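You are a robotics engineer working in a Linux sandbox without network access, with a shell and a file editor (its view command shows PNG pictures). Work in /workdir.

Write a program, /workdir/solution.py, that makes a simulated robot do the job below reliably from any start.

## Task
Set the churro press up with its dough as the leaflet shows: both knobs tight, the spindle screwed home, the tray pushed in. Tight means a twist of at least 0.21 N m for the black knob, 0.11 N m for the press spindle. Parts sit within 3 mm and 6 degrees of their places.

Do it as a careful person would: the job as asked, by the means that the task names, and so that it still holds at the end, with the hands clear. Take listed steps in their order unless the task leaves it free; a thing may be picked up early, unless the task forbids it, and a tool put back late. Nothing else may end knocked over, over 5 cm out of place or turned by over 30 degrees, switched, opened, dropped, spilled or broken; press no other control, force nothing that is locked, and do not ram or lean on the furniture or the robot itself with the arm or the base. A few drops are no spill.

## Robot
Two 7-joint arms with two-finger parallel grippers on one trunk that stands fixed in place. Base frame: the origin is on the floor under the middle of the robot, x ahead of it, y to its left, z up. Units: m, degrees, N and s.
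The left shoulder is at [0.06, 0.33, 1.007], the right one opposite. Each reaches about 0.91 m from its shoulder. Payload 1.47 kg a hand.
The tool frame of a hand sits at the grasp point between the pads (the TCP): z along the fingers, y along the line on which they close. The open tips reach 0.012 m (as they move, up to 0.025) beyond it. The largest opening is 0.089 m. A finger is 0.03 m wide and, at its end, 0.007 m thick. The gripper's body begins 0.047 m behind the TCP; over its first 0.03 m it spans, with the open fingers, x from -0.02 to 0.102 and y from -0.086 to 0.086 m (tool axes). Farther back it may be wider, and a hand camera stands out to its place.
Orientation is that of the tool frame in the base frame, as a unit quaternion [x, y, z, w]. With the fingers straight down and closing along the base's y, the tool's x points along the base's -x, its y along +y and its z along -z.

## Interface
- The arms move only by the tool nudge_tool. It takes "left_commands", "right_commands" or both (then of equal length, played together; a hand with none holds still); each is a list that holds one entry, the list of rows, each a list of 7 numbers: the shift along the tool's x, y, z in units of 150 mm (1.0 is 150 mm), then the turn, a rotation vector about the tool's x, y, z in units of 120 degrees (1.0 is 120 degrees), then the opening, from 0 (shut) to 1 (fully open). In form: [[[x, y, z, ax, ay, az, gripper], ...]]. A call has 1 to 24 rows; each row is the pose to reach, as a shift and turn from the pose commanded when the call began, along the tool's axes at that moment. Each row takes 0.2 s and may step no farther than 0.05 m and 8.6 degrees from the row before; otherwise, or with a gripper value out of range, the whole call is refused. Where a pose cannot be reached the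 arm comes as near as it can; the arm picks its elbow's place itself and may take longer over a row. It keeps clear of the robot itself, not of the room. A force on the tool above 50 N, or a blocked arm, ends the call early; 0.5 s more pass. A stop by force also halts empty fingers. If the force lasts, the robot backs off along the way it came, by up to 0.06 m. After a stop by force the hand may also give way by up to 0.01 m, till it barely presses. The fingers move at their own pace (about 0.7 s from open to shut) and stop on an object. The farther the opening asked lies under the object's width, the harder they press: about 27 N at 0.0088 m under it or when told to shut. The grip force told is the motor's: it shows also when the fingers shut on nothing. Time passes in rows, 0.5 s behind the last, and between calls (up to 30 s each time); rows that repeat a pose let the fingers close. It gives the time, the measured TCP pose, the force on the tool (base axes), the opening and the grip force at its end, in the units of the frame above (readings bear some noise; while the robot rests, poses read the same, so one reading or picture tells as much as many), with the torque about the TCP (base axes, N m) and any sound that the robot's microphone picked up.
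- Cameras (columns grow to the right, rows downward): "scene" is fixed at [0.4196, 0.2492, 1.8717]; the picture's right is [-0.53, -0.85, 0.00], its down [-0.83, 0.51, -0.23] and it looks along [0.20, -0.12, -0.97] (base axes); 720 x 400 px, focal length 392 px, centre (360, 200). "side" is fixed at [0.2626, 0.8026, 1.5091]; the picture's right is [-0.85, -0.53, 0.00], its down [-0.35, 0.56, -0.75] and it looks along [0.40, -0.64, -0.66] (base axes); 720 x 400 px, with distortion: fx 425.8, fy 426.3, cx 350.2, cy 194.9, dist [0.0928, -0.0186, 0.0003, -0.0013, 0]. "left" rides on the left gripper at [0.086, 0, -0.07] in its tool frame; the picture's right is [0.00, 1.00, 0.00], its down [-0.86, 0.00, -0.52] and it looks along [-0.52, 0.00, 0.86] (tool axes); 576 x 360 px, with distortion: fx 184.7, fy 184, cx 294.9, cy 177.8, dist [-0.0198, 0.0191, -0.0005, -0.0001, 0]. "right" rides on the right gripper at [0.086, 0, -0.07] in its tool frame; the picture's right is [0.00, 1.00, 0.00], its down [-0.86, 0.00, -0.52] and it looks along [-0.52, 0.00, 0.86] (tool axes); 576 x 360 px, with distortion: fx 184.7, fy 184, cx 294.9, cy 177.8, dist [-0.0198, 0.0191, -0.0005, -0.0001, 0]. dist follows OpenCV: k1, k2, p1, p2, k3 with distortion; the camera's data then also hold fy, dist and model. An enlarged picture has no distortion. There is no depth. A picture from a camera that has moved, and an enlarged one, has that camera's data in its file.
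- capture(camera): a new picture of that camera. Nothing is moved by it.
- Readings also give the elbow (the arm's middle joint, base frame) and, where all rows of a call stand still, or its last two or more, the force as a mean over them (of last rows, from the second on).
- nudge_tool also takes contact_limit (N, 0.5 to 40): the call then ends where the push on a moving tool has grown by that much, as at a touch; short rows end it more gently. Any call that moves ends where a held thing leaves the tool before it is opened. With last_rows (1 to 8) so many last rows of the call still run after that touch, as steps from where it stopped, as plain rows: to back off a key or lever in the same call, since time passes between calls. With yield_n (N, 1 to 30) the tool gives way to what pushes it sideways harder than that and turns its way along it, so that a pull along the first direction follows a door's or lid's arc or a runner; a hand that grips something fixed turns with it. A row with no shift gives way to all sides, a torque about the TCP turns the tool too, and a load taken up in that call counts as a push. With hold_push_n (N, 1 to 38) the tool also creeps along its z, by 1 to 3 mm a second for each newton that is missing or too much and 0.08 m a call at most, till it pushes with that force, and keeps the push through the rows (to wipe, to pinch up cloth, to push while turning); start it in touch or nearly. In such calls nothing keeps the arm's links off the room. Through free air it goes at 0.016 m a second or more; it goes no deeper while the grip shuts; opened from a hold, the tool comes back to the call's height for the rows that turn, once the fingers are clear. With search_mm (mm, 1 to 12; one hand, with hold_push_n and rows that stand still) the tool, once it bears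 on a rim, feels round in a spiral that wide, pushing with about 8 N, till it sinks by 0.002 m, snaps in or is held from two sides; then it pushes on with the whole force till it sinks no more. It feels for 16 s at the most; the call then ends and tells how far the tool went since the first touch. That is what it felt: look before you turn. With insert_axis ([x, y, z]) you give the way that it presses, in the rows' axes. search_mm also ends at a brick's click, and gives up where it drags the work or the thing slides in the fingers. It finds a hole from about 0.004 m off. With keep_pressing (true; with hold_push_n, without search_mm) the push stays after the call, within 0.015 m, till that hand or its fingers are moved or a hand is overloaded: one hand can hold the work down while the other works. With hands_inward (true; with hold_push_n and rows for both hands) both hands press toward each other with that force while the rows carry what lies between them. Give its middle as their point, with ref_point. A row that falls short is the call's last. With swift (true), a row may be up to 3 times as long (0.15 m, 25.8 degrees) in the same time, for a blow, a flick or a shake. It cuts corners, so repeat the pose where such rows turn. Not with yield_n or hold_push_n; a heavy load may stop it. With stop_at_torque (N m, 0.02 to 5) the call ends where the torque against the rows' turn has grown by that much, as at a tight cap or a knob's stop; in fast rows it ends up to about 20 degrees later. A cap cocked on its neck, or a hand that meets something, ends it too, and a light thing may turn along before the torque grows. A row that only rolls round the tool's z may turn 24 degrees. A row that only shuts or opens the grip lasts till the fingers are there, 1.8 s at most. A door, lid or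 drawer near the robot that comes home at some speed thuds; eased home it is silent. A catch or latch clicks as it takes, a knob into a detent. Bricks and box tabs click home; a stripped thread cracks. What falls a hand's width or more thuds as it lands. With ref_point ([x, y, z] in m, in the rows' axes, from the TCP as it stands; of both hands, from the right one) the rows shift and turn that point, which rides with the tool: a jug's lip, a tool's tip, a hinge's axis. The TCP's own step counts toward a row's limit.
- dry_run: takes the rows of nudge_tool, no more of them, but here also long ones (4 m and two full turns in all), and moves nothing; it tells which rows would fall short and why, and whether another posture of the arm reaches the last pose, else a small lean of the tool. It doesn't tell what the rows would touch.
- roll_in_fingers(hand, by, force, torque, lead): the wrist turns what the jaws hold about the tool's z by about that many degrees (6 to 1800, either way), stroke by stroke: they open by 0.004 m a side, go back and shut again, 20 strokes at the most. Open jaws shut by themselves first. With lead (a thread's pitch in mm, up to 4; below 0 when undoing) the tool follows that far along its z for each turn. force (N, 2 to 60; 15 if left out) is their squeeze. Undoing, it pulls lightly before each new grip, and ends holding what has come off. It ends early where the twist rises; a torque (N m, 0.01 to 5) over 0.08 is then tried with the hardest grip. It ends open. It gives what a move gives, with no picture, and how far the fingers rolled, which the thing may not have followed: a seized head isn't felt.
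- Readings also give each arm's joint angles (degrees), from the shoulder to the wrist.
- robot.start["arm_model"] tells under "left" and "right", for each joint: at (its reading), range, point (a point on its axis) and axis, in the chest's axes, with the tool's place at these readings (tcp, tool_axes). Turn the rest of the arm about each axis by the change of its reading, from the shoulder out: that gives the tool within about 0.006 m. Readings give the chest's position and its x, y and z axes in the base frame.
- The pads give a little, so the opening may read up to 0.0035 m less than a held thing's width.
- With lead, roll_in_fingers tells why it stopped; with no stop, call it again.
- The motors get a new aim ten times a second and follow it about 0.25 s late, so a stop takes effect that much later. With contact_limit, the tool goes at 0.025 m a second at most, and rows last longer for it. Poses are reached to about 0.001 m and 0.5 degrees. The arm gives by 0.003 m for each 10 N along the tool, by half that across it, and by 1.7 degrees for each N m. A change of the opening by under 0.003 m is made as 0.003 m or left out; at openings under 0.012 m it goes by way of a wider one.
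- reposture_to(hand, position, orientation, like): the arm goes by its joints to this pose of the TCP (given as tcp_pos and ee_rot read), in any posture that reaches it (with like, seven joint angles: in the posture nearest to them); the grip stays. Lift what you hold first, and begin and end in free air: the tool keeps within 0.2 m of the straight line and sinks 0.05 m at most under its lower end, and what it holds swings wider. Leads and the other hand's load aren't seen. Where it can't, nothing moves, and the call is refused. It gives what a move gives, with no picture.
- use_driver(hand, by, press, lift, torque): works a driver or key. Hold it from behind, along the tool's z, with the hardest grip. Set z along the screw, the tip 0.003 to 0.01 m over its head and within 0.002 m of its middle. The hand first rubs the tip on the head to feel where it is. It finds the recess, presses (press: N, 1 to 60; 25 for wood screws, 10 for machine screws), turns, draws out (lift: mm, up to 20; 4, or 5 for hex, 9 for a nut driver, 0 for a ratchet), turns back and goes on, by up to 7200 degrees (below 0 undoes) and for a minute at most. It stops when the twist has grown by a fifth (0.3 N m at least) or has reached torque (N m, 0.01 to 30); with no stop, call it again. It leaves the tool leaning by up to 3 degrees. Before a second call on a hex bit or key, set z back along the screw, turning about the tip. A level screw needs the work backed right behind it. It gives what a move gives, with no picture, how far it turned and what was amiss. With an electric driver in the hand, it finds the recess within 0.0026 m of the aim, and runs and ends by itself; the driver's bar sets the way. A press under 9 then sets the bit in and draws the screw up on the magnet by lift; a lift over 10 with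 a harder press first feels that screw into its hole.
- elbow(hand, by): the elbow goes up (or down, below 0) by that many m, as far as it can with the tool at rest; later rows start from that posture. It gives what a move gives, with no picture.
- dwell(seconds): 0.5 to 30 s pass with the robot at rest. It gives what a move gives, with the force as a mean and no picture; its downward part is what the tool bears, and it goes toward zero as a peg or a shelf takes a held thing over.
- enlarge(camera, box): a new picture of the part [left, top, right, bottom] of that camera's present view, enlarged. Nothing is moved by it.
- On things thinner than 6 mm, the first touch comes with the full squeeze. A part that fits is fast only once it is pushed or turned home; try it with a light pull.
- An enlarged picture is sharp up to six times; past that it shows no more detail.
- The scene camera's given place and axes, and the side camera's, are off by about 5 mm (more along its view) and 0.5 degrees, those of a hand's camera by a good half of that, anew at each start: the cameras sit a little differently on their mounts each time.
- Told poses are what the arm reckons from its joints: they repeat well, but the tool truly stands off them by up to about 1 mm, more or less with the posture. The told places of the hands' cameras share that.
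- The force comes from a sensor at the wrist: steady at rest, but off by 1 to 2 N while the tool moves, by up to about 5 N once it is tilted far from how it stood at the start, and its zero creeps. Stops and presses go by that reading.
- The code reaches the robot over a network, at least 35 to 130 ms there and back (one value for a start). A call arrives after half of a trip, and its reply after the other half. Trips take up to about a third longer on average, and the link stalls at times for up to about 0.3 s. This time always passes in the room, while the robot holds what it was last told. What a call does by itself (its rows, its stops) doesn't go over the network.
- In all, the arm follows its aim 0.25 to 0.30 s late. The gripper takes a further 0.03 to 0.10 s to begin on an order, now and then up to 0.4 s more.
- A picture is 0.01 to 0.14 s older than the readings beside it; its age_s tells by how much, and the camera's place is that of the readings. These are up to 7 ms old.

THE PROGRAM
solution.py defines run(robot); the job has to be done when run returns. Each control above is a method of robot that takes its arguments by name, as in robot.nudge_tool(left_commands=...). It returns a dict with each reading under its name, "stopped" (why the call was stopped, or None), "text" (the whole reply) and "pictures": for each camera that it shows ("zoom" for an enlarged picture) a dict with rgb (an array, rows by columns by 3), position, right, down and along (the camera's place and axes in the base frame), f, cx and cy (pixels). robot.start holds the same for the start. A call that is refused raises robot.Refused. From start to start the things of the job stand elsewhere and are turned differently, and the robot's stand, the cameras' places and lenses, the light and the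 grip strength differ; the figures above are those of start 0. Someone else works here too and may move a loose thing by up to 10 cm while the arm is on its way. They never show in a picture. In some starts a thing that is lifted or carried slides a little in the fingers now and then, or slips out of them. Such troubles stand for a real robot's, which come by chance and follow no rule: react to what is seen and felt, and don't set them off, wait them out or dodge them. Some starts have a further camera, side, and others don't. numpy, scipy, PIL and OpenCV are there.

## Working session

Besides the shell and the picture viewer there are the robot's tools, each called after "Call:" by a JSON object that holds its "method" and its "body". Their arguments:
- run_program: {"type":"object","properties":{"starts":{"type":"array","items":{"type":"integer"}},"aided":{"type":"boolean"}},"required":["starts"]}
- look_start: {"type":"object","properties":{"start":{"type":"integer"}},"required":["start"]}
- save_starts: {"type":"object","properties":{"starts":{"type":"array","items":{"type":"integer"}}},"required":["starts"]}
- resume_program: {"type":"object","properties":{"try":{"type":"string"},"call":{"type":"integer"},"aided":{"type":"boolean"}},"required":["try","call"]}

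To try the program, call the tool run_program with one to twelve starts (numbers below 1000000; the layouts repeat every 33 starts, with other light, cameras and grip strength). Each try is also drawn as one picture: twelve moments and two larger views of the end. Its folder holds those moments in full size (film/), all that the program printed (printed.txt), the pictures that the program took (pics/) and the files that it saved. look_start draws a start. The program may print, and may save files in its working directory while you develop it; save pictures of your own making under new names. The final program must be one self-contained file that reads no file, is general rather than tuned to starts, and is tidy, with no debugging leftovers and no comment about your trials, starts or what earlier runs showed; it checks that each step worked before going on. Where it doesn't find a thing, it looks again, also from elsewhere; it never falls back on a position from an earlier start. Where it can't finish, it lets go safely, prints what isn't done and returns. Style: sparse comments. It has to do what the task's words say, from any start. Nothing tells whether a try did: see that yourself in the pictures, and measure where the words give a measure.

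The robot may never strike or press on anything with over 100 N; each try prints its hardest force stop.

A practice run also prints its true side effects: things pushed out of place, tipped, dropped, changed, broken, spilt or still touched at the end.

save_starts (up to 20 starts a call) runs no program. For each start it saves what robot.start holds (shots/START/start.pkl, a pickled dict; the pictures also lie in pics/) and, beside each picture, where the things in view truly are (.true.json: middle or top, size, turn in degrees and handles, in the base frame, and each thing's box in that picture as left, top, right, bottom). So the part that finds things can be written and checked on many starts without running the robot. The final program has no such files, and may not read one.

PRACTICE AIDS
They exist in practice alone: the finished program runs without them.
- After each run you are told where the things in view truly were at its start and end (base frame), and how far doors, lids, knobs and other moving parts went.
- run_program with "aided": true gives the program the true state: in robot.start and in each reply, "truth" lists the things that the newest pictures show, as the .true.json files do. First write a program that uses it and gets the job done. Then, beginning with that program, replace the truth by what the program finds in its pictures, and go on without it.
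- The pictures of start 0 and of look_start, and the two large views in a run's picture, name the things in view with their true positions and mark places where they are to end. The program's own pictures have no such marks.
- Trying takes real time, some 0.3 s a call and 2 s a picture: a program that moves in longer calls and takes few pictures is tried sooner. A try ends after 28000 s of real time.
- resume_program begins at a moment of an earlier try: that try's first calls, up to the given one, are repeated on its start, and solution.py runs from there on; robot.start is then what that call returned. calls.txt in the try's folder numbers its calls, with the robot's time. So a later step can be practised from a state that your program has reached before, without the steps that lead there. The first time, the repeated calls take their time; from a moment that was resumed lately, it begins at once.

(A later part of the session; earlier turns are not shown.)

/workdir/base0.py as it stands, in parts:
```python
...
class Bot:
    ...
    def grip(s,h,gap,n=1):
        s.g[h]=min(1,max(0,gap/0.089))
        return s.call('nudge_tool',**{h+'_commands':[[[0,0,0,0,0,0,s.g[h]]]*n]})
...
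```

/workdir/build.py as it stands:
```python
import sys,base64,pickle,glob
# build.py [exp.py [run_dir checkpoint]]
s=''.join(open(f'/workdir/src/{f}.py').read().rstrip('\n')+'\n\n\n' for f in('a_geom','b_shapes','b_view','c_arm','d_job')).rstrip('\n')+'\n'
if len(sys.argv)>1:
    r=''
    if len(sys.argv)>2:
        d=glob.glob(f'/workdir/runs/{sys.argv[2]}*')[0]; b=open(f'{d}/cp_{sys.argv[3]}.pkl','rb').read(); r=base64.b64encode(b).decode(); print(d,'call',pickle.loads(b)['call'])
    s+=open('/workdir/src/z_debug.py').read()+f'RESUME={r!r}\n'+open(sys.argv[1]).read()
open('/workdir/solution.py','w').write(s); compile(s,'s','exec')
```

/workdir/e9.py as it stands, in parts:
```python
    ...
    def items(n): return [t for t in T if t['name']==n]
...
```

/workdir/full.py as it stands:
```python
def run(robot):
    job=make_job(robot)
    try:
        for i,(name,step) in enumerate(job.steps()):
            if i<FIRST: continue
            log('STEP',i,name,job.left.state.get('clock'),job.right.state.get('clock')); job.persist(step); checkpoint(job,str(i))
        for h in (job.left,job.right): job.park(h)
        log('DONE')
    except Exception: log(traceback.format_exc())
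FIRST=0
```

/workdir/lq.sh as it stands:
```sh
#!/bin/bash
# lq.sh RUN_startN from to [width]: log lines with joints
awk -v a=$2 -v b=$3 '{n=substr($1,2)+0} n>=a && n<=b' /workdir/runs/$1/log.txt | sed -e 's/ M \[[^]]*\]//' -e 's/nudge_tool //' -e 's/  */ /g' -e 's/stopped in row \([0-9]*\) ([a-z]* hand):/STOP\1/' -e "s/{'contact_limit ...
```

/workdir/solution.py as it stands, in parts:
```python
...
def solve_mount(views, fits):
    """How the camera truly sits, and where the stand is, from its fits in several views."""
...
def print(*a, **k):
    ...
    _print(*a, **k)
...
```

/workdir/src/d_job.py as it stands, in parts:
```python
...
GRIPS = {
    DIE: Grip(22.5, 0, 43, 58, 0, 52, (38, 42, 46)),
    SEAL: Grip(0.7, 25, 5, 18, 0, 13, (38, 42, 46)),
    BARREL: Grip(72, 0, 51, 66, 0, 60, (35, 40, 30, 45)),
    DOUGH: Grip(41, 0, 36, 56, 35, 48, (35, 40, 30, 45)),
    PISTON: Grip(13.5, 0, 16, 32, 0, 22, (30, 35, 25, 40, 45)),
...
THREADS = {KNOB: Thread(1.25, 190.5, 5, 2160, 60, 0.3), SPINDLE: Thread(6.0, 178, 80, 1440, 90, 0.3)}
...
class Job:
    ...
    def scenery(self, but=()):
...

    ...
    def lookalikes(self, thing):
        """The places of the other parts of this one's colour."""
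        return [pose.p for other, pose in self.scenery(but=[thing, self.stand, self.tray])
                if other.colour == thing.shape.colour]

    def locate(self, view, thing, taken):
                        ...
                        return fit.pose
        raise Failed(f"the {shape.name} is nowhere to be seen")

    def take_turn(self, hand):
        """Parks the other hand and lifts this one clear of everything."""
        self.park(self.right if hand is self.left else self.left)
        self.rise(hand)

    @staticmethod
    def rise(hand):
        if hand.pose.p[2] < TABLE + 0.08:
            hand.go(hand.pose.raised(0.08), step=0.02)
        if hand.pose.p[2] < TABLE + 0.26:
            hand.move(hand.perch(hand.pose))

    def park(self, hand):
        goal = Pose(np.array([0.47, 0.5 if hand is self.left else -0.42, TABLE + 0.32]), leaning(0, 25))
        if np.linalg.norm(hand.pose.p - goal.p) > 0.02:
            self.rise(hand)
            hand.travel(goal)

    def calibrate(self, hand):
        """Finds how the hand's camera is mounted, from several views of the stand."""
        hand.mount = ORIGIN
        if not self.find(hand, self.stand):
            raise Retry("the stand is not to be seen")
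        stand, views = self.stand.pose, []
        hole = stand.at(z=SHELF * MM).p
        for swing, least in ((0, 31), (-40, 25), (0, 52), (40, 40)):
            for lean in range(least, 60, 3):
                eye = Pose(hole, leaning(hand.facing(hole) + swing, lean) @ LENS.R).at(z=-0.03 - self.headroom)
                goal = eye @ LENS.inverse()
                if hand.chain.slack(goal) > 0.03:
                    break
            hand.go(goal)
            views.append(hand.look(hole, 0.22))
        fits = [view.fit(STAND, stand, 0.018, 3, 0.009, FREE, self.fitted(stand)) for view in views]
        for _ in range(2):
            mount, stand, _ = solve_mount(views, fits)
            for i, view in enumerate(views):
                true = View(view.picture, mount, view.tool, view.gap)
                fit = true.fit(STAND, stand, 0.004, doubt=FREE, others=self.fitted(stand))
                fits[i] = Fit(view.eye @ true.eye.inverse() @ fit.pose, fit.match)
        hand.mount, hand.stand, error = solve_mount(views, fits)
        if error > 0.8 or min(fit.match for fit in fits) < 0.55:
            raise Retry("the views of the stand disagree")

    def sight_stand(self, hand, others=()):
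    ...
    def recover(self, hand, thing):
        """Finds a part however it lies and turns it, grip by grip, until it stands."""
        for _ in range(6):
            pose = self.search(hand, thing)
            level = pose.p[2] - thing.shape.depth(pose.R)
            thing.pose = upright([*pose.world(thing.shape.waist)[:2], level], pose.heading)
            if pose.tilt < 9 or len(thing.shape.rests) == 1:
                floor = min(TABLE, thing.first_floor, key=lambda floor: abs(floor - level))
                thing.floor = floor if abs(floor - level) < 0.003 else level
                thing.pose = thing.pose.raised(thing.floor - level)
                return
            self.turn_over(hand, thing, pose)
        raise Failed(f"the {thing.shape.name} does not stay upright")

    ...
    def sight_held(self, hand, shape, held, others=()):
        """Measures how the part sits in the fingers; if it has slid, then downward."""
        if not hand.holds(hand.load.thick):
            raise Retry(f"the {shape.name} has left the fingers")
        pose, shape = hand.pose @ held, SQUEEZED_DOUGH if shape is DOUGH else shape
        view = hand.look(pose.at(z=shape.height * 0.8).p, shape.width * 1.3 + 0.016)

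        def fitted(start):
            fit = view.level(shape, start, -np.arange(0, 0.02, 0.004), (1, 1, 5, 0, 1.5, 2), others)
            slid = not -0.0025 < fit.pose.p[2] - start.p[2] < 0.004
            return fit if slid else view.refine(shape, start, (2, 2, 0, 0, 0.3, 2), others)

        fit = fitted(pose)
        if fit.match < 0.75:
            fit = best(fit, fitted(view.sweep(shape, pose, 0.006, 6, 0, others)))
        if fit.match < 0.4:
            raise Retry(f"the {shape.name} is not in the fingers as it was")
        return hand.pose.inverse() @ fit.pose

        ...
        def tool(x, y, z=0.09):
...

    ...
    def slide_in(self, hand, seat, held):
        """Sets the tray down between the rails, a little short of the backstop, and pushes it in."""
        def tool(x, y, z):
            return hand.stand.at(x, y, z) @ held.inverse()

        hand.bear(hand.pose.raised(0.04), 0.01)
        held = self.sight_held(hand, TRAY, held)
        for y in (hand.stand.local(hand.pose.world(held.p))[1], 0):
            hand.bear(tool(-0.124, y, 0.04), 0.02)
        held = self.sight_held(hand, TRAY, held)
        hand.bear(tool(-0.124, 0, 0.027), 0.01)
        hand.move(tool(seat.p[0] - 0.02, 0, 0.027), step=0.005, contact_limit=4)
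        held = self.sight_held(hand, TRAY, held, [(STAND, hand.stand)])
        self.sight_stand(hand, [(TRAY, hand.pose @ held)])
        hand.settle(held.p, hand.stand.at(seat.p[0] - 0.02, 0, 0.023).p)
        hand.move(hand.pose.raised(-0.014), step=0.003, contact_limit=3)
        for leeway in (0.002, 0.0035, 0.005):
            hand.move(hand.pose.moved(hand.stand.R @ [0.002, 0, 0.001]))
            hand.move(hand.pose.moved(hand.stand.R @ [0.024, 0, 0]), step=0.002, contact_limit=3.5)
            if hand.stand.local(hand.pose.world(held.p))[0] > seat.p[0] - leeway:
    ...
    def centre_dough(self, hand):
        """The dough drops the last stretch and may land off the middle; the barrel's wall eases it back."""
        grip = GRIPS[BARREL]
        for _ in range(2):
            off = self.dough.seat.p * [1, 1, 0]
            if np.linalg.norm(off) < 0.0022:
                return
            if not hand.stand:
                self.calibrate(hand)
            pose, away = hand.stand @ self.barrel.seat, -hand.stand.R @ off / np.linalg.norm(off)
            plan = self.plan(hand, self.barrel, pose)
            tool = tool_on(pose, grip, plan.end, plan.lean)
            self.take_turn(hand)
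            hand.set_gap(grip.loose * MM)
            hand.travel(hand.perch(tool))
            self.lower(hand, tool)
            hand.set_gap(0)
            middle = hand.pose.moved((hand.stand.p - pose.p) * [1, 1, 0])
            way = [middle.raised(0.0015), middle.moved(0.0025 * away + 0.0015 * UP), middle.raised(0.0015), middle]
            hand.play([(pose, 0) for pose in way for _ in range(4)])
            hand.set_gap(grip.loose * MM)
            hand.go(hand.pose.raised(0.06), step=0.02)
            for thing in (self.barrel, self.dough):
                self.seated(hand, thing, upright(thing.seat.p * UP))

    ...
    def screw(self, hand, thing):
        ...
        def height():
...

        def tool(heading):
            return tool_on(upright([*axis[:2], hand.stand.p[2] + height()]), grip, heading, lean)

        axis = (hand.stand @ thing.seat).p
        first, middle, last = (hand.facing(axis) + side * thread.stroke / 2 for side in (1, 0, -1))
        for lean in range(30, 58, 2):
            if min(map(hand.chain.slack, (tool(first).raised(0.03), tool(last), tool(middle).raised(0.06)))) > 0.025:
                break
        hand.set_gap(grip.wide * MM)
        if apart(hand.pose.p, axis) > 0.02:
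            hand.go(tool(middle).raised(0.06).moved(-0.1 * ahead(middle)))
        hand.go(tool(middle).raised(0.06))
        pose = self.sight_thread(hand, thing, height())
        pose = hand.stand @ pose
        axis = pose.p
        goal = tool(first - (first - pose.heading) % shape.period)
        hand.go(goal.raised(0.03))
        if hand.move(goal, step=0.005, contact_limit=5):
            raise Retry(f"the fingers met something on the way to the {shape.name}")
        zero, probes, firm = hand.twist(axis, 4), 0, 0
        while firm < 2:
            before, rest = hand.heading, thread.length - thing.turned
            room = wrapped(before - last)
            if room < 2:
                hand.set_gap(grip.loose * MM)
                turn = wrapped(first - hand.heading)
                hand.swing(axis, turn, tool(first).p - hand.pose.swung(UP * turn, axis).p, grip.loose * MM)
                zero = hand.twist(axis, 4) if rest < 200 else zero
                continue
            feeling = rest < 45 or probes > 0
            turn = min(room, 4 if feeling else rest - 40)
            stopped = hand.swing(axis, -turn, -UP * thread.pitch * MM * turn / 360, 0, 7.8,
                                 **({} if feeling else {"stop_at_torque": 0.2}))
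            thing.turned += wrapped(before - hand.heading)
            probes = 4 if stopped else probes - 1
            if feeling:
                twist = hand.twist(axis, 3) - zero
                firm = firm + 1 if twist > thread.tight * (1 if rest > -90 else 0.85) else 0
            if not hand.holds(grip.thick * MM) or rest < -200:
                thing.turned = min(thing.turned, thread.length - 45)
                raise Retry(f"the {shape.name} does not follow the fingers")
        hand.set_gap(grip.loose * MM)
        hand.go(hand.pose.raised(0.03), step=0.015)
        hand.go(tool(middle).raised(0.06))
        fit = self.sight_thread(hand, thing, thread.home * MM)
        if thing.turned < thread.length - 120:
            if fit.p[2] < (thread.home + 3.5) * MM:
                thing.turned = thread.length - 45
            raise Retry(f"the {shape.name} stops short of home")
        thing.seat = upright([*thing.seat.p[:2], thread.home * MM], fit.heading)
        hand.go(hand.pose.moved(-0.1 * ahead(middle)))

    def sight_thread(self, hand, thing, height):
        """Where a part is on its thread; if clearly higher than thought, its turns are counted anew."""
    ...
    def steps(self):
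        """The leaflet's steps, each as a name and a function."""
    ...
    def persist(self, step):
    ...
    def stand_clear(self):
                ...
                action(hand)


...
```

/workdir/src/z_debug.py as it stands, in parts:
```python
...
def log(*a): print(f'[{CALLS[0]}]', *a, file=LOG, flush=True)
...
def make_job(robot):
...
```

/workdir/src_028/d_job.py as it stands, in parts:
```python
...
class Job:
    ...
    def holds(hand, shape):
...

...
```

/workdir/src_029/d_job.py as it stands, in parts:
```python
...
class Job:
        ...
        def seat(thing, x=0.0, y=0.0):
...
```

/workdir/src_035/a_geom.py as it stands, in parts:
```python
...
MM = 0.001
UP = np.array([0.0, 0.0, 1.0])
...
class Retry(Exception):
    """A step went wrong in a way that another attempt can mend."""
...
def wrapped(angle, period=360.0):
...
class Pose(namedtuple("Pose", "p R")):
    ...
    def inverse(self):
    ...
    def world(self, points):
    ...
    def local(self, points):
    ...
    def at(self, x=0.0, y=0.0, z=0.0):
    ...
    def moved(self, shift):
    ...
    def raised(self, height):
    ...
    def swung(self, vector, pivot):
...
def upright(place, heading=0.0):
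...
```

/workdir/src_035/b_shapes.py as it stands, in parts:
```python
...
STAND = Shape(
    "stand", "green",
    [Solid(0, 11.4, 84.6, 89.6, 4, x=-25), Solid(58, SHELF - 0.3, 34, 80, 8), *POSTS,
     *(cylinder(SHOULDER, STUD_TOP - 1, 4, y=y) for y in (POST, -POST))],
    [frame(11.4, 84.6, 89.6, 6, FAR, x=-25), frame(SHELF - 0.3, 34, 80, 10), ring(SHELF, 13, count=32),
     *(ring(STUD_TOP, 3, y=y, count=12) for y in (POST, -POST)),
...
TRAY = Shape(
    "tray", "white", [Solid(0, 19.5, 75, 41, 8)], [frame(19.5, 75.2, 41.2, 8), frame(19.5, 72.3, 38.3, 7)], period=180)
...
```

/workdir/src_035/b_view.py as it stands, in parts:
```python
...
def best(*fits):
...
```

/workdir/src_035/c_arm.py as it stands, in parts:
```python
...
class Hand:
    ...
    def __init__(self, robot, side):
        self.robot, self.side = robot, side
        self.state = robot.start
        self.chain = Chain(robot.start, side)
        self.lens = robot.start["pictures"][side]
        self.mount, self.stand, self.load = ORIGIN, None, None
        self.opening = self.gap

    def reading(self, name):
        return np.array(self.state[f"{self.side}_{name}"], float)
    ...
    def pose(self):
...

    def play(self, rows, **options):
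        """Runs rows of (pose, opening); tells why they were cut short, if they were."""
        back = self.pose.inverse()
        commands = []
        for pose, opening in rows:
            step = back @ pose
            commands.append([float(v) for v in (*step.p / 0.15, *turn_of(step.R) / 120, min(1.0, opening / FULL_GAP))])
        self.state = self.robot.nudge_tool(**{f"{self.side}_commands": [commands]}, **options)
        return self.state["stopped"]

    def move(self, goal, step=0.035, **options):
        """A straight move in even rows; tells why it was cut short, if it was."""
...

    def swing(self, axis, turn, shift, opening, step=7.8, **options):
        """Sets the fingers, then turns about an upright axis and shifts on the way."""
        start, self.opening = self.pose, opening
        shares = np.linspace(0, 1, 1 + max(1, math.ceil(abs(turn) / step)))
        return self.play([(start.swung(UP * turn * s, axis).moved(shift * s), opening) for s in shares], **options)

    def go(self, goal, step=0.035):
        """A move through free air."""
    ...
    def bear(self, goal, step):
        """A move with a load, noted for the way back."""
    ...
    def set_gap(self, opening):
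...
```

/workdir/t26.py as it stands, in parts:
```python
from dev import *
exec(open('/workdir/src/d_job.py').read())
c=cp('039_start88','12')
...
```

```bash
cd /workdir; grep -h "torque grew" runs/039_start41/log.txt | head -1 | cut -c150-400; cp -r src src_039; python3 - <<'E'
def rep(a,b):
    global s
    assert s.count(a)==1,(s.count(a),a); s=s.replace(a,b)
p='src/c_arm.py'; s=open(p).read()
rep("""        self.opening = self.gap

""","""        self.aim, self.opening = self.pose, self.gap

""")
rep('''    def play(self, rows, **options):
        """Runs rows of (pose, opening); tells why they were cut short, if they were."""
        back = self.pose.inverse()
''','''    def play(self, rows, start=None, **options):
        """Runs rows of (pose, opening); tells why they were cut short, if they were."""
        back = (start or self.pose).inverse()
''')
rep('''        return self.state["stopped"]
''','''        self.aim = rows[-1][0] if start and not self.state["stopped"] else self.pose
        return self.state["stopped"]
''')
rep('''    def swing(self, axis, turn, shift, opening, step=7.8, **options):
        """Sets the fingers, then turns about an upright axis and shifts on the way."""
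        start, self.opening = self.pose, opening
        shares = np.linspace(0, 1, 1 + max(1, math.ceil(abs(turn) / step)))
        return self.play([(start.swung(UP * turn * s, axis).moved(shift * s), opening) for s in shares], **options)
''','''    def swing(self, axis, turn, shift, opening, **options):
        """Sets the fingers, then turns about an upright axis and shifts on the way.

        Swings follow on from the commanded pose, since a part on its thread drags the hand off it.
        """
        self.opening = opening
        shares = np.linspace(0, 1, 1 + max(1, math.ceil(abs(turn) / 7.8)))
        rows = [(self.aim.swung(UP * turn * share, axis).moved(shift * share), opening) for share in shares]
        return self.play(rows, self.aim, **options)
''')
open(p,'w').write(s)
p='src/d_job.py'; s=open(p).read()
rep("""                hand.set_gap(grip.loose * MM)
                turn = wrapped(first - hand.heading)
                hand.swing(axis, turn, tool(first).p - hand.pose.swung(UP * turn, axis).p, grip.loose * MM)
""","""                turn = wrapped(tool(first).heading - hand.aim.heading)
                hand.swing(axis, turn, tool(first).p - hand.aim.swung(UP * turn, axis).p, grip.wide * MM)
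""")
rep("""turn / 360, 0, 7.8,
""","""turn / 360, 0,
""")
rep("""        hand.set_gap(grip.loose * MM)
        hand.go(hand.pose.raised(0.03), step=0.015)
""","""        hand.set_gap(grip.wide * MM)
        hand.go(hand.pose.raised(0.03), step=0.015)
""")
rep("""                if other.colour == thing.shape.colour]
""","""                if other.colour == thing.shape.colour and thing is not self.stand]
""")
rep("""self.scenery(but=[thing, self.stand, self.tray])""","""self.scenery(but=[thing, self.stand, self.tray])""")
rep("""            thing.pose = upright([*pose.world(thing.shape.waist)[:2], level], pose.heading)
""","""            thing.pose = upright([*pose.world(thing.shape.waist)[:2], level], wrapped(pose.heading, 180))
""")
rep("""        if fit.match < 0.75:
            fit = best(""","""        if fit.match < 0.75 or fit.pose.p[2] < pose.p[2] - 0.002:
            fit = best(""")
rep('''        def tool(x, y, z):
            return hand.stand.at(x, y, z) @ held.inverse()

        hand.bear(hand.pose.raised(0.04), 0.01)
        held = self.sight_held(hand, TRAY, held)
        for y in (hand.stand.local(hand.pose.world(held.p))[1], 0):
            hand.bear(tool(-0.124, y, 0.04), 0.02)
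        held = self.sight_held(hand, TRAY, held)
        hand.bear(tool(-0.124, 0, 0.027), 0.01)
        hand.move(tool(seat.p[0] - 0.02, 0, 0.027), step=0.005, contact_limit=4)
        held = self.sight_held(hand, TRAY, held, [(STAND, hand.stand)])
''','''        def tool(x, y, z):
            return hand.stand.at(x, y, z) @ held.inverse()

        def sighted(*others):
            seen = hand.pose @ self.sight_held(hand, TRAY, held, others)
            return hand.pose.inverse() @ seen.raised(hand.pose.world(held.p)[2] - seen.p[2])

        hand.bear(hand.pose.raised(0.04), 0.01)
        held = sighted()
        for y in (hand.stand.local(hand.pose.world(held.p))[1], 0):
            hand.bear(tool(-0.124, y, 0.04), 0.02)
        held = sighted()
        hand.bear(tool(-0.124, 0, 0.029), 0.01)
        if hand.move(tool(seat.p[0] - 0.02, 0, 0.029), step=0.005, contact_limit=4):
            raise Retry("the tray met something on its way in")
        held = sighted((STAND, hand.stand))
''')
open(p,'w').write(s)
E
grep -c "STOP\|stopped" /dev/null; for d in runs/03[159]_start*; do awk '/STEP 13/{f=1} f' $d/log.txt | grep "'contact_limit': 4}" | grep -c stopped; done | tr '\n' ' '
sed -i 's/^FIRST=.*/FIRST=9/' full.py; python3 build.py full.py 039_start41 8
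```

```text
0
0 0 0 0 0 0 0 0 0 0 0 0 0 0 0 0 0 0 0 0 0 0 0 0 0 0 0 0 0 0 0 0 0 0 0 1 /workdir/runs/039_start41 call 300
```

Call:
{"method": "resume_program", "body": {"try": "039_start41", "call": 300}}

```text
start 41: the program ran to its end; ended at 1228 s after 439 calls; force stops 0; side effects: none; picture: runs/040_start41/film.png
truly, at the start (base frame, m): press stand middle [0.68, 0.145, 0.84], turned -86.0 degrees; star die middle [0.71, 0.479, 0.771], turned -80.0 degrees; barrel seal middle [0.621, 0.495, 0.742], turned -89.0 degrees; press barrel middle [0.602, 0.317, 0.79], turned -102.0 degrees; chilled dough middle [0.602, -0.303, 0.773], turned -99.0 degrees; press piston middle [0.615, 0.398, 0.755], turned -95.0 degrees; press yoke middle [0.717, -0.233, 0.753], turned -74.0 degrees; catch tray middle [0.63, -0.051, 0.75], turned -81.0 degrees; black knob middle [0.547, -0.203, 0.751], turned -79.0 degrees; black knob middle [0.612, -0.139, 0.751], turned -106.0 degrees; press spindle middle [0.728, 0.381, 0.796], turned -80.0 degrees; dough dish middle [0.602, -0.303, 0.743], turned -99.0 degrees
truly, at the end (base frame, m): press stand middle [0.68, 0.145, 0.84], turned -86.0 degrees; star die middle [0.705, 0.146, 0.811], turned -86.0 degrees; barrel seal middle [0.705, 0.145, 0.817], turned -105.0 degrees; press barrel middle [0.705, 0.145, 0.87], turned -98.0 degrees; chilled dough middle [0.706, 0.147, 0.857], turned -62.0 degrees; press piston middle [0.705, 0.145, 0.901], turned -118.0 degrees; press yoke middle [0.706, 0.147, 0.933], turned -86.0 degrees; catch tray middle [0.676, 0.144, 0.764], turned -87.0 degrees; black knob middle [0.709, 0.085, 0.942], turned -62.0 degrees; black knob middle [0.701, 0.208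, 0.942], turned -176.0 degrees; press spindle middle [0.706, 0.146, 0.97], turned -69.0 degrees; dough dish middle [0.602, -0.303, 0.743], turned -99.0 degrees; parts block middle [0.718, 0.428, 0.755], turned -79.0 degrees
```

```bash
cd /workdir; ./lq.sh 040_start41 312 385 175 | sed -e "s/{'stop_at_torque': 0.2}/T/" -e 's/q \[[^]]*\]//' | awk 'NR<=6 || NR%12<2'; for k in 9 10 12; do python3 t21.py 040 $k; done; python3 t20.py 040 | cut -c1-200
```

```text
[312] l [702.1 209.4 971.6] F [2.5 1.8 0.1] gap 30.0 25.4  T 
[313] l [701.1 207.9 972.3] F [-0.1 -0.1 -0.1] gap 44.0 0.0  
[314] l [701.2 210.2 972.4] F [0.7 5.2 0.8] gap 30.4 25.9  T 
[315] l [700.4 207.1 972.7] F [ 0. -0.1 0.3] gap 44.0 0.0  
[316] l [701. 210.2 972.5] F [-2.6 4.4 0.4] gap 30.4 25.9  T 
[317] l [700.7 207.1 971.4] F [-0.3 0. 0.5] gap 44.4 0.0  
[323] l [700.2 207.5 970.7] F [ 0.2 -0.3 0.2] gap 44.4 0.1  
[324] l [700.7 210.6 970.7] F [-1. 5.8 -0.1] gap 30.4 26.0  T 
[335] l [700.4 206.9 970.4] F [ 0.1 -0.4 0.3] gap 44.4 0.1  
[336] l [700.6 210.4 970.2] F [-1.9 5.9 0.8] gap 30.8 25.5  T 
[347] l [700.7 207.3 968.5] F [ 0.1 -0.1 0.2] gap 43.6 0.0  
[348] l [700.5 210.4 968.7] F [-1.9 6.1 -0.2] gap 30.8 26.0  T 
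[359] l [700. 207.9 968.1] F [-0.1 -0.4 0.2] gap 43.6 0.0  
[360] l [700.1 210.8 967.8] F [-1.2 4.3 0. ] gap 30.8 25.3  T 
[371] l [699.5 207.9 966. ] F [ 0. -0.5 0.4] gap 43.6 0.1  
[372] l [700.6 210.4 967.4] F [1.4 5.5 1.5] gap 31.2 25.7  T 
[382] TWIST 0.02
[383] l [700.4 210.6 965.8] F [-1.4 5.1 0.1] gap 31.2 25.8  T 
start41 ['2175'] z4 z2 z3 5 3 4 z4 6 6 5 8 9 10 -3 16 21 29 36 36
start41 ['2175'] z3 z5 z5 5 3 3 1 z5 2 5 3 11 12 13 29 27 31 37 47
start41 ['1439'] z7 z3 z4 5 7 11 12 16 17 23 23 39 59
040_start41 9: F7 turned 2175 n19 tw 0.36 0.36 | 10: F6 turned 2175 n19 tw 0.37 0.47 | 12: F6 turned 1439 n13 tw 0.39 0.59
```

```bash
cd /workdir; cat > e20.py <<'E'
def run(robot):
    job=make_job(robot)
    job.right.state=job.left.state=job.robot.dwell(seconds=0.5)
    job.right.opening=job.right.gap
    try:
        job.right.stand=None; job.tray.trust=-1
        job.persist(list(job.steps())[13][1])
        job.stand_clear()
        log('DONE')
    except Exception: log(traceback.format_exc())
E
python3 build.py e20.py 039_start79 12
```

```text
/workdir/runs/039_start79 call 845
```

Call:
{"method": "resume_program", "body": {"try": "039_start79", "call": 862}}

```text
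start 79: the program ran to its end; ended at 1340 s after 51 calls; force stops 0; side effects: none; picture: runs/041_start79/film.png
truly, at the start (base frame, m): press stand middle [0.638, 0.104, 0.84], turned -91.0 degrees; star die middle [0.777, 0.473, 0.771], turned -122.0 degrees; barrel seal middle [0.591, 0.496, 0.742], turned -59.0 degrees; press barrel middle [0.573, 0.297, 0.79], turned -120.0 degrees; chilled dough middle [0.582, -0.302, 0.773], turned -82.0 degrees; press piston middle [0.611, 0.405, 0.755], turned -105.0 degrees; press yoke middle [0.779, -0.137, 0.753], turned -81.0 degrees; catch tray middle [0.611, -0.073, 0.75], turned -94.0 degrees; black knob middle [0.544, -0.208, 0.751], turned -87.0 degrees; black knob middle [0.635, -0.194, 0.751], turned -65.0 degrees; press spindle middle [0.725, 0.388, 0.796], turned -122.0 degrees; dough dish middle [0.582, -0.302, 0.743], turned -82.0 degrees
truly, at the end (base frame, m): press stand middle [0.638, 0.104, 0.84], turned -92.0 degrees; star die middle [0.664, 0.103, 0.811], turned -93.0 degrees; barrel seal middle [0.663, 0.103, 0.817], turned -88.0 degrees; press barrel middle [0.663, 0.104, 0.87], turned -117.0 degrees; chilled dough middle [0.664, 0.104, 0.857], turned -52.0 degrees; press piston middle [0.664, 0.105, 0.901], turned -138.0 degrees; press yoke middle [0.662, 0.104, 0.933], turned -92.0 degrees; catch tray middle [0.634, 0.106, 0.764], turned -92.0 degrees; black knob middle [0.662, 0.041, 0.942], turned -59.0 degrees; black knob middle [0.665, 0.165, 0.942], turned -65.0 degrees; press spindle middle [0.663, 0.104, 0.97], turned -119.0 degrees; dough dish middle [0.582, -0.302, 0.743], turned -82.0 degrees; parts block middle [0.751, 0.431, 0.755], turned -122.0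 degrees
```

```bash
cd /workdir; grep -l disagree runs/*/printed.txt | wc -l; python3 - <<'E'
import re,glob,numpy as np
M=[]
for d in sorted(glob.glob('runs/0[2-4]*_start*')):
    try: T=open(d+'/log.txt').read()
    except: continue
    by={}
    for m in re.finditer(r'\[(\d+)\] FIT \S+ calibrate fit match (\S+)',T): by.setdefault(m[1],[]).append(float(m[2]))
    for k,v in by.items():
        if len(v)>=8: M.append((min(v[-4:]),d[5:],k))
M.sort(); print(len(M),M[:10])
E
python3 build.py; python3 -m pyflakes solution.py 2>&1 | head; awk 'length>120' solution.py | wc -l; wc -l solution.py; grep -c '#' solution.py
```

```text
0
160 [(0.64, '031_start13', '116'), (0.64, '035_start77', '111'), (0.65, '041_start79', '856'), (0.66, '030_start13', '123'), (0.66, '031_start21', '184'), (0.66, '039_start84', '123'), (0.69, '030_start11', '115'), (0.69, '031_start14', '116'), (0.69, '039_start86', '109'), (0.7, '027_start1', '132')]
python3.13: No module named pyflakes
0
1503 solution.py
20
```

```bash
cd /workdir; python3 - <<'E'
def rep(a,b):
    global s
    assert s.count(a)==1,(s.count(a),a); s=s.replace(a,b)
p='src/d_job.py'; s=open(p).read()
rep("""        hand.mount, hand.stand, error = solve_mount(views, fits)
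        if error > 0.8 or min(fit.match for fit in fits) < 0.55:
            raise Retry("the views of the stand disagree")
""","""        mount, stand, error = solve_mount(views, fits)
        if error > 0.8 or np.median([fit.match for fit in fits]) < 0.55:
            raise Retry("the views of the stand disagree")
        hand.mount, hand.stand = mount, stand
""")
rep("""        pose = self.sight_thread(hand, thing, height())
        pose = hand.stand @ pose
        axis = pose.p
""","""        pose = self.sight_thread(hand, thing, height())
        axis = hand.stand.world(pose.p)
""")
rep("""(first - pose.heading) % shape.period)""","""(first - hand.stand.heading - pose.heading) % shape.period)""")
rep("""        fit = self.sight_thread(hand, thing, thread.home * MM)
        if thing.turned < thread.length - 120:
            if fit.p[2] <""","""        pose = self.sight_thread(hand, thing, thread.home * MM)
        if thing.turned < thread.length - 120:
            if pose.p[2] <""")
rep("""thread.home * MM], fit.heading)""","""thread.home * MM], pose.heading)""")
rep("""        def sighted(*others):
""","""        def sighted(*others):
            \"\"\"The tray's double rim gives its place well but not its height, which is kept as gripped.\"\"\"
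""")
open(p,'w').write(s)
E
python3 build.py; python3 - <<'E'
import ast,re,collections
src=open('/workdir/solution.py').read(); t=ast.parse(src)
words=collections.Counter(re.findall(r'[A-Za-z_]\w*',src))
for n in ast.walk(t):
    if isinstance(n,(ast.FunctionDef,ast.ClassDef)) and words[n.name]<2 and not n.name.startswith('__'): print('unused def',n.name)
    if isinstance(n,ast.Name) and isinstance(n.ctx,ast.Store) and words[n.id]<2: print('unused name',n.id)
    if isinstance(n,ast.alias) and words[(n.asname or n.name).split('.')[-1]]<2: print('unused import',n.name)
    if isinstance(n,ast.FunctionDef):
        st={x.id for x in ast.walk(n) if isinstance(x,ast.Name) and isinstance(x.ctx,ast.Store)}|{a.arg for a in n.args.args}
        ld={x.id for x in ast.walk(n) if isinstance(x,ast.Name) and isinstance(x.ctx,ast.Load)}
        if st-ld-{'_','self'}: print(n.name,st-ld-{'_','self'})
E
sed -n '/def screw/,/def sight_thread/p' src/d_job.py; awk 'length>120' solution.py
```

```text
unused def run
    def screw(self, hand, thing):
        """Runs a part down its thread, stroke by stroke, and tightens it."""
        shape, thread = thing.shape, THREADS[thing.shape]
        grip = GRIPS[shape]._replace(height=thread.pads)
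        self.take_turn(hand)
        if not hand.stand:
            self.calibrate(hand)

        def height():
            return (thread.home + thread.pitch * max(0.0, thread.length - thing.turned) / 360) * MM

        def tool(heading):
            return tool_on(upright([*axis[:2], hand.stand.p[2] + height()]), grip, heading, lean)

        axis = (hand.stand @ thing.seat).p
        first, middle, last = (hand.facing(axis) + side * thread.stroke / 2 for side in (1, 0, -1))
        for lean in range(30, 58, 2):
            if min(map(hand.chain.slack, (tool(first).raised(0.03), tool(last), tool(middle).raised(0.06)))) > 0.025:
                break
        hand.set_gap(grip.wide * MM)
        if apart(hand.pose.p, axis) > 0.02:
            hand.go(tool(middle).raised(0.06).moved(-0.1 * ahead(middle)))
        hand.go(tool(middle).raised(0.06))
        pose = self.sight_thread(hand, thing, height())
        axis = hand.stand.world(pose.p)
        goal = tool(first - (first - hand.stand.heading - pose.heading) % shape.period)
        hand.go(goal.raised(0.03))
        if hand.move(goal, step=0.005, contact_limit=5):
            raise Retry(f"the fingers met something on the way to the {shape.name}")
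        zero, probes, firm = hand.twist(axis, 4), 0, 0
        while firm < 2:
            before, rest = hand.heading, thread.length - thing.turned
            room = wrapped(before - last)
            if room < 2:
                turn = wrapped(tool(first).heading - hand.aim.heading)
                hand.swing(axis, turn, tool(first).p - hand.aim.swung(UP * turn, axis).p, grip.wide * MM)
                zero = hand.twist(axis, 4) if rest < 200 else zero
                continue
            feeling = rest < 45 or probes > 0
            turn = min(room, 4 if feeling else rest - 40)
            stopped = hand.swing(axis, -turn, -UP * thread.pitch * MM * turn / 360, 0,
                                 **({} if feeling else {"stop_at_torque": 0.2}))
            thing.turned += wrapped(before - hand.heading)
            probes = 4 if stopped else probes - 1
            if feeling:
                twist = hand.twist(axis, 3) - zero
                firm = firm + 1 if twist > thread.tight * (1 if rest > -90 else 0.85) else 0
            if not hand.holds(grip.thick * MM) or rest < -200:
                thing.turned = min(thing.turned, thread.length - 45)
                raise Retry(f"the {shape.name} does not follow the fingers")
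        hand.set_gap(grip.wide * MM)
        hand.go(hand.pose.raised(0.03), step=0.015)
        hand.go(tool(middle).raised(0.06))
        pose = self.sight_thread(hand, thing, thread.home * MM)
        if thing.turned < thread.length - 120:
            if pose.p[2] < (thread.home + 3.5) * MM:
                thing.turned = thread.length - 45
            raise Retry(f"the {shape.name} stops short of home")
        thing.seat = upright([*thing.seat.p[:2], thread.home * MM], pose.heading)
        hand.go(hand.pose.moved(-0.1 * ahead(middle)))

    def sight_thread(self, hand, thing, height):
```

```bash
cd /workdir; python3 - <<'E'
p='src/d_job.py'; s=open(p).read()
a=s.index("        zero, probes, firm = hand.twist(axis, 4), 0, 0\n"); b=s.index("        hand.set_gap(grip.wide * MM)\n        hand.go(hand.pose.raised(0.03), step=0.015)")
s=s[:a]+"        self.wind(hand, thing, axis, lambda: tool(first))\n"+s[b:]
s=s.replace('''        """Runs a part down its thread, stroke by stroke, and tightens it."""''','''        """Runs a part down its thread, tightens it and checks that it is home."""''')
s=s.replace('''    def sight_thread(self, hand, thing, height):
''','''    @staticmethod
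    def wind(hand, thing, axis, stroke_start):
        """Turns a part by strokes, at last in small steps, until the twist is firm twice running."""
        thread, grip = THREADS[thing.shape], GRIPS[thing.shape]
        zero, probes, firm = hand.twist(axis, 4), 0, 0
        for _ in range(200):
            before, rest = hand.heading, thread.length - thing.turned
            swung = wrapped(stroke_start().heading - hand.aim.heading)
            if swung > thread.stroke - 2:
                hand.swing(axis, swung, stroke_start().p - hand.aim.swung(UP * swung, axis).p, grip.wide * MM)
                zero = hand.twist(axis, 4) if rest < 200 else zero
                continue
            feeling = rest < 45 or probes > 0
            turn = min(thread.stroke - swung, 4 if feeling else rest - 40)
            stopped = hand.swing(axis, -turn, -UP * thread.pitch * MM * turn / 360, 0,
                                 **({} if feeling else {"stop_at_torque": 0.2}))
            thing.turned += wrapped(before - hand.heading)
            probes = 4 if stopped else probes - 1
            if not hand.holds(grip.thick * MM) or rest < -200:
                break
            if feeling:
                twist = hand.twist(axis, 3) - zero
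                firm = firm + 1 if twist > thread.tight * (1 if rest > -90 else 0.85) else 0
                if firm == 2:
                    return
        thing.turned = min(thing.turned, thread.length - 45)
        raise Retry(f"the {thing.shape.name} does not follow the fingers")

    def sight_thread(self, hand, thing, height):
''')
open(p,'w').write(s)
E
sed -i 's/^FIRST=.*/FIRST=0/' full.py; python3 build.py; cp -r src src_042; cp solution.py sol_042.py; awk 'length>120' solution.py; sed -n '/def screw/,/def wind/p' solution.py
```

```text
    def screw(self, hand, thing):
        """Runs a part down its thread, tightens it and checks that it is home."""
        shape, thread = thing.shape, THREADS[thing.shape]
        grip = GRIPS[shape]._replace(height=thread.pads)
        self.take_turn(hand)
        if not hand.stand:
            self.calibrate(hand)

        def height():
            return (thread.home + thread.pitch * max(0.0, thread.length - thing.turned) / 360) * MM

        def tool(heading):
            return tool_on(upright([*axis[:2], hand.stand.p[2] + height()]), grip, heading, lean)

        axis = (hand.stand @ thing.seat).p
        first, middle, last = (hand.facing(axis) + side * thread.stroke / 2 for side in (1, 0, -1))
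        for lean in range(30, 58, 2):
            if min(map(hand.chain.slack, (tool(first).raised(0.03), tool(last), tool(middle).raised(0.06)))) > 0.025:
                break
        hand.set_gap(grip.wide * MM)
        if apart(hand.pose.p, axis) > 0.02:
            hand.go(tool(middle).raised(0.06).moved(-0.1 * ahead(middle)))
        hand.go(tool(middle).raised(0.06))
        pose = self.sight_thread(hand, thing, height())
        axis = hand.stand.world(pose.p)
        goal = tool(first - (first - hand.stand.heading - pose.heading) % shape.period)
        hand.go(goal.raised(0.03))
        if hand.move(goal, step=0.005, contact_limit=5):
            raise Retry(f"the fingers met something on the way to the {shape.name}")
        self.wind(hand, thing, axis, lambda: tool(first))
        hand.set_gap(grip.wide * MM)
        hand.go(hand.pose.raised(0.03), step=0.015)
        hand.go(tool(middle).raised(0.06))
        pose = self.sight_thread(hand, thing, thread.home * MM)
        if thing.turned < thread.length - 120:
            if pose.p[2] < (thread.home + 3.5) * MM:
                thing.turned = thread.length - 45
            raise Retry(f"the {shape.name} stops short of home")
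        thing.seat = upright([*thing.seat.p[:2], thread.home * MM], pose.heading)
        hand.go(hand.pose.moved(-0.1 * ahead(middle)))

    @staticmethod
    def wind(hand, thing, axis, stroke_start):
```

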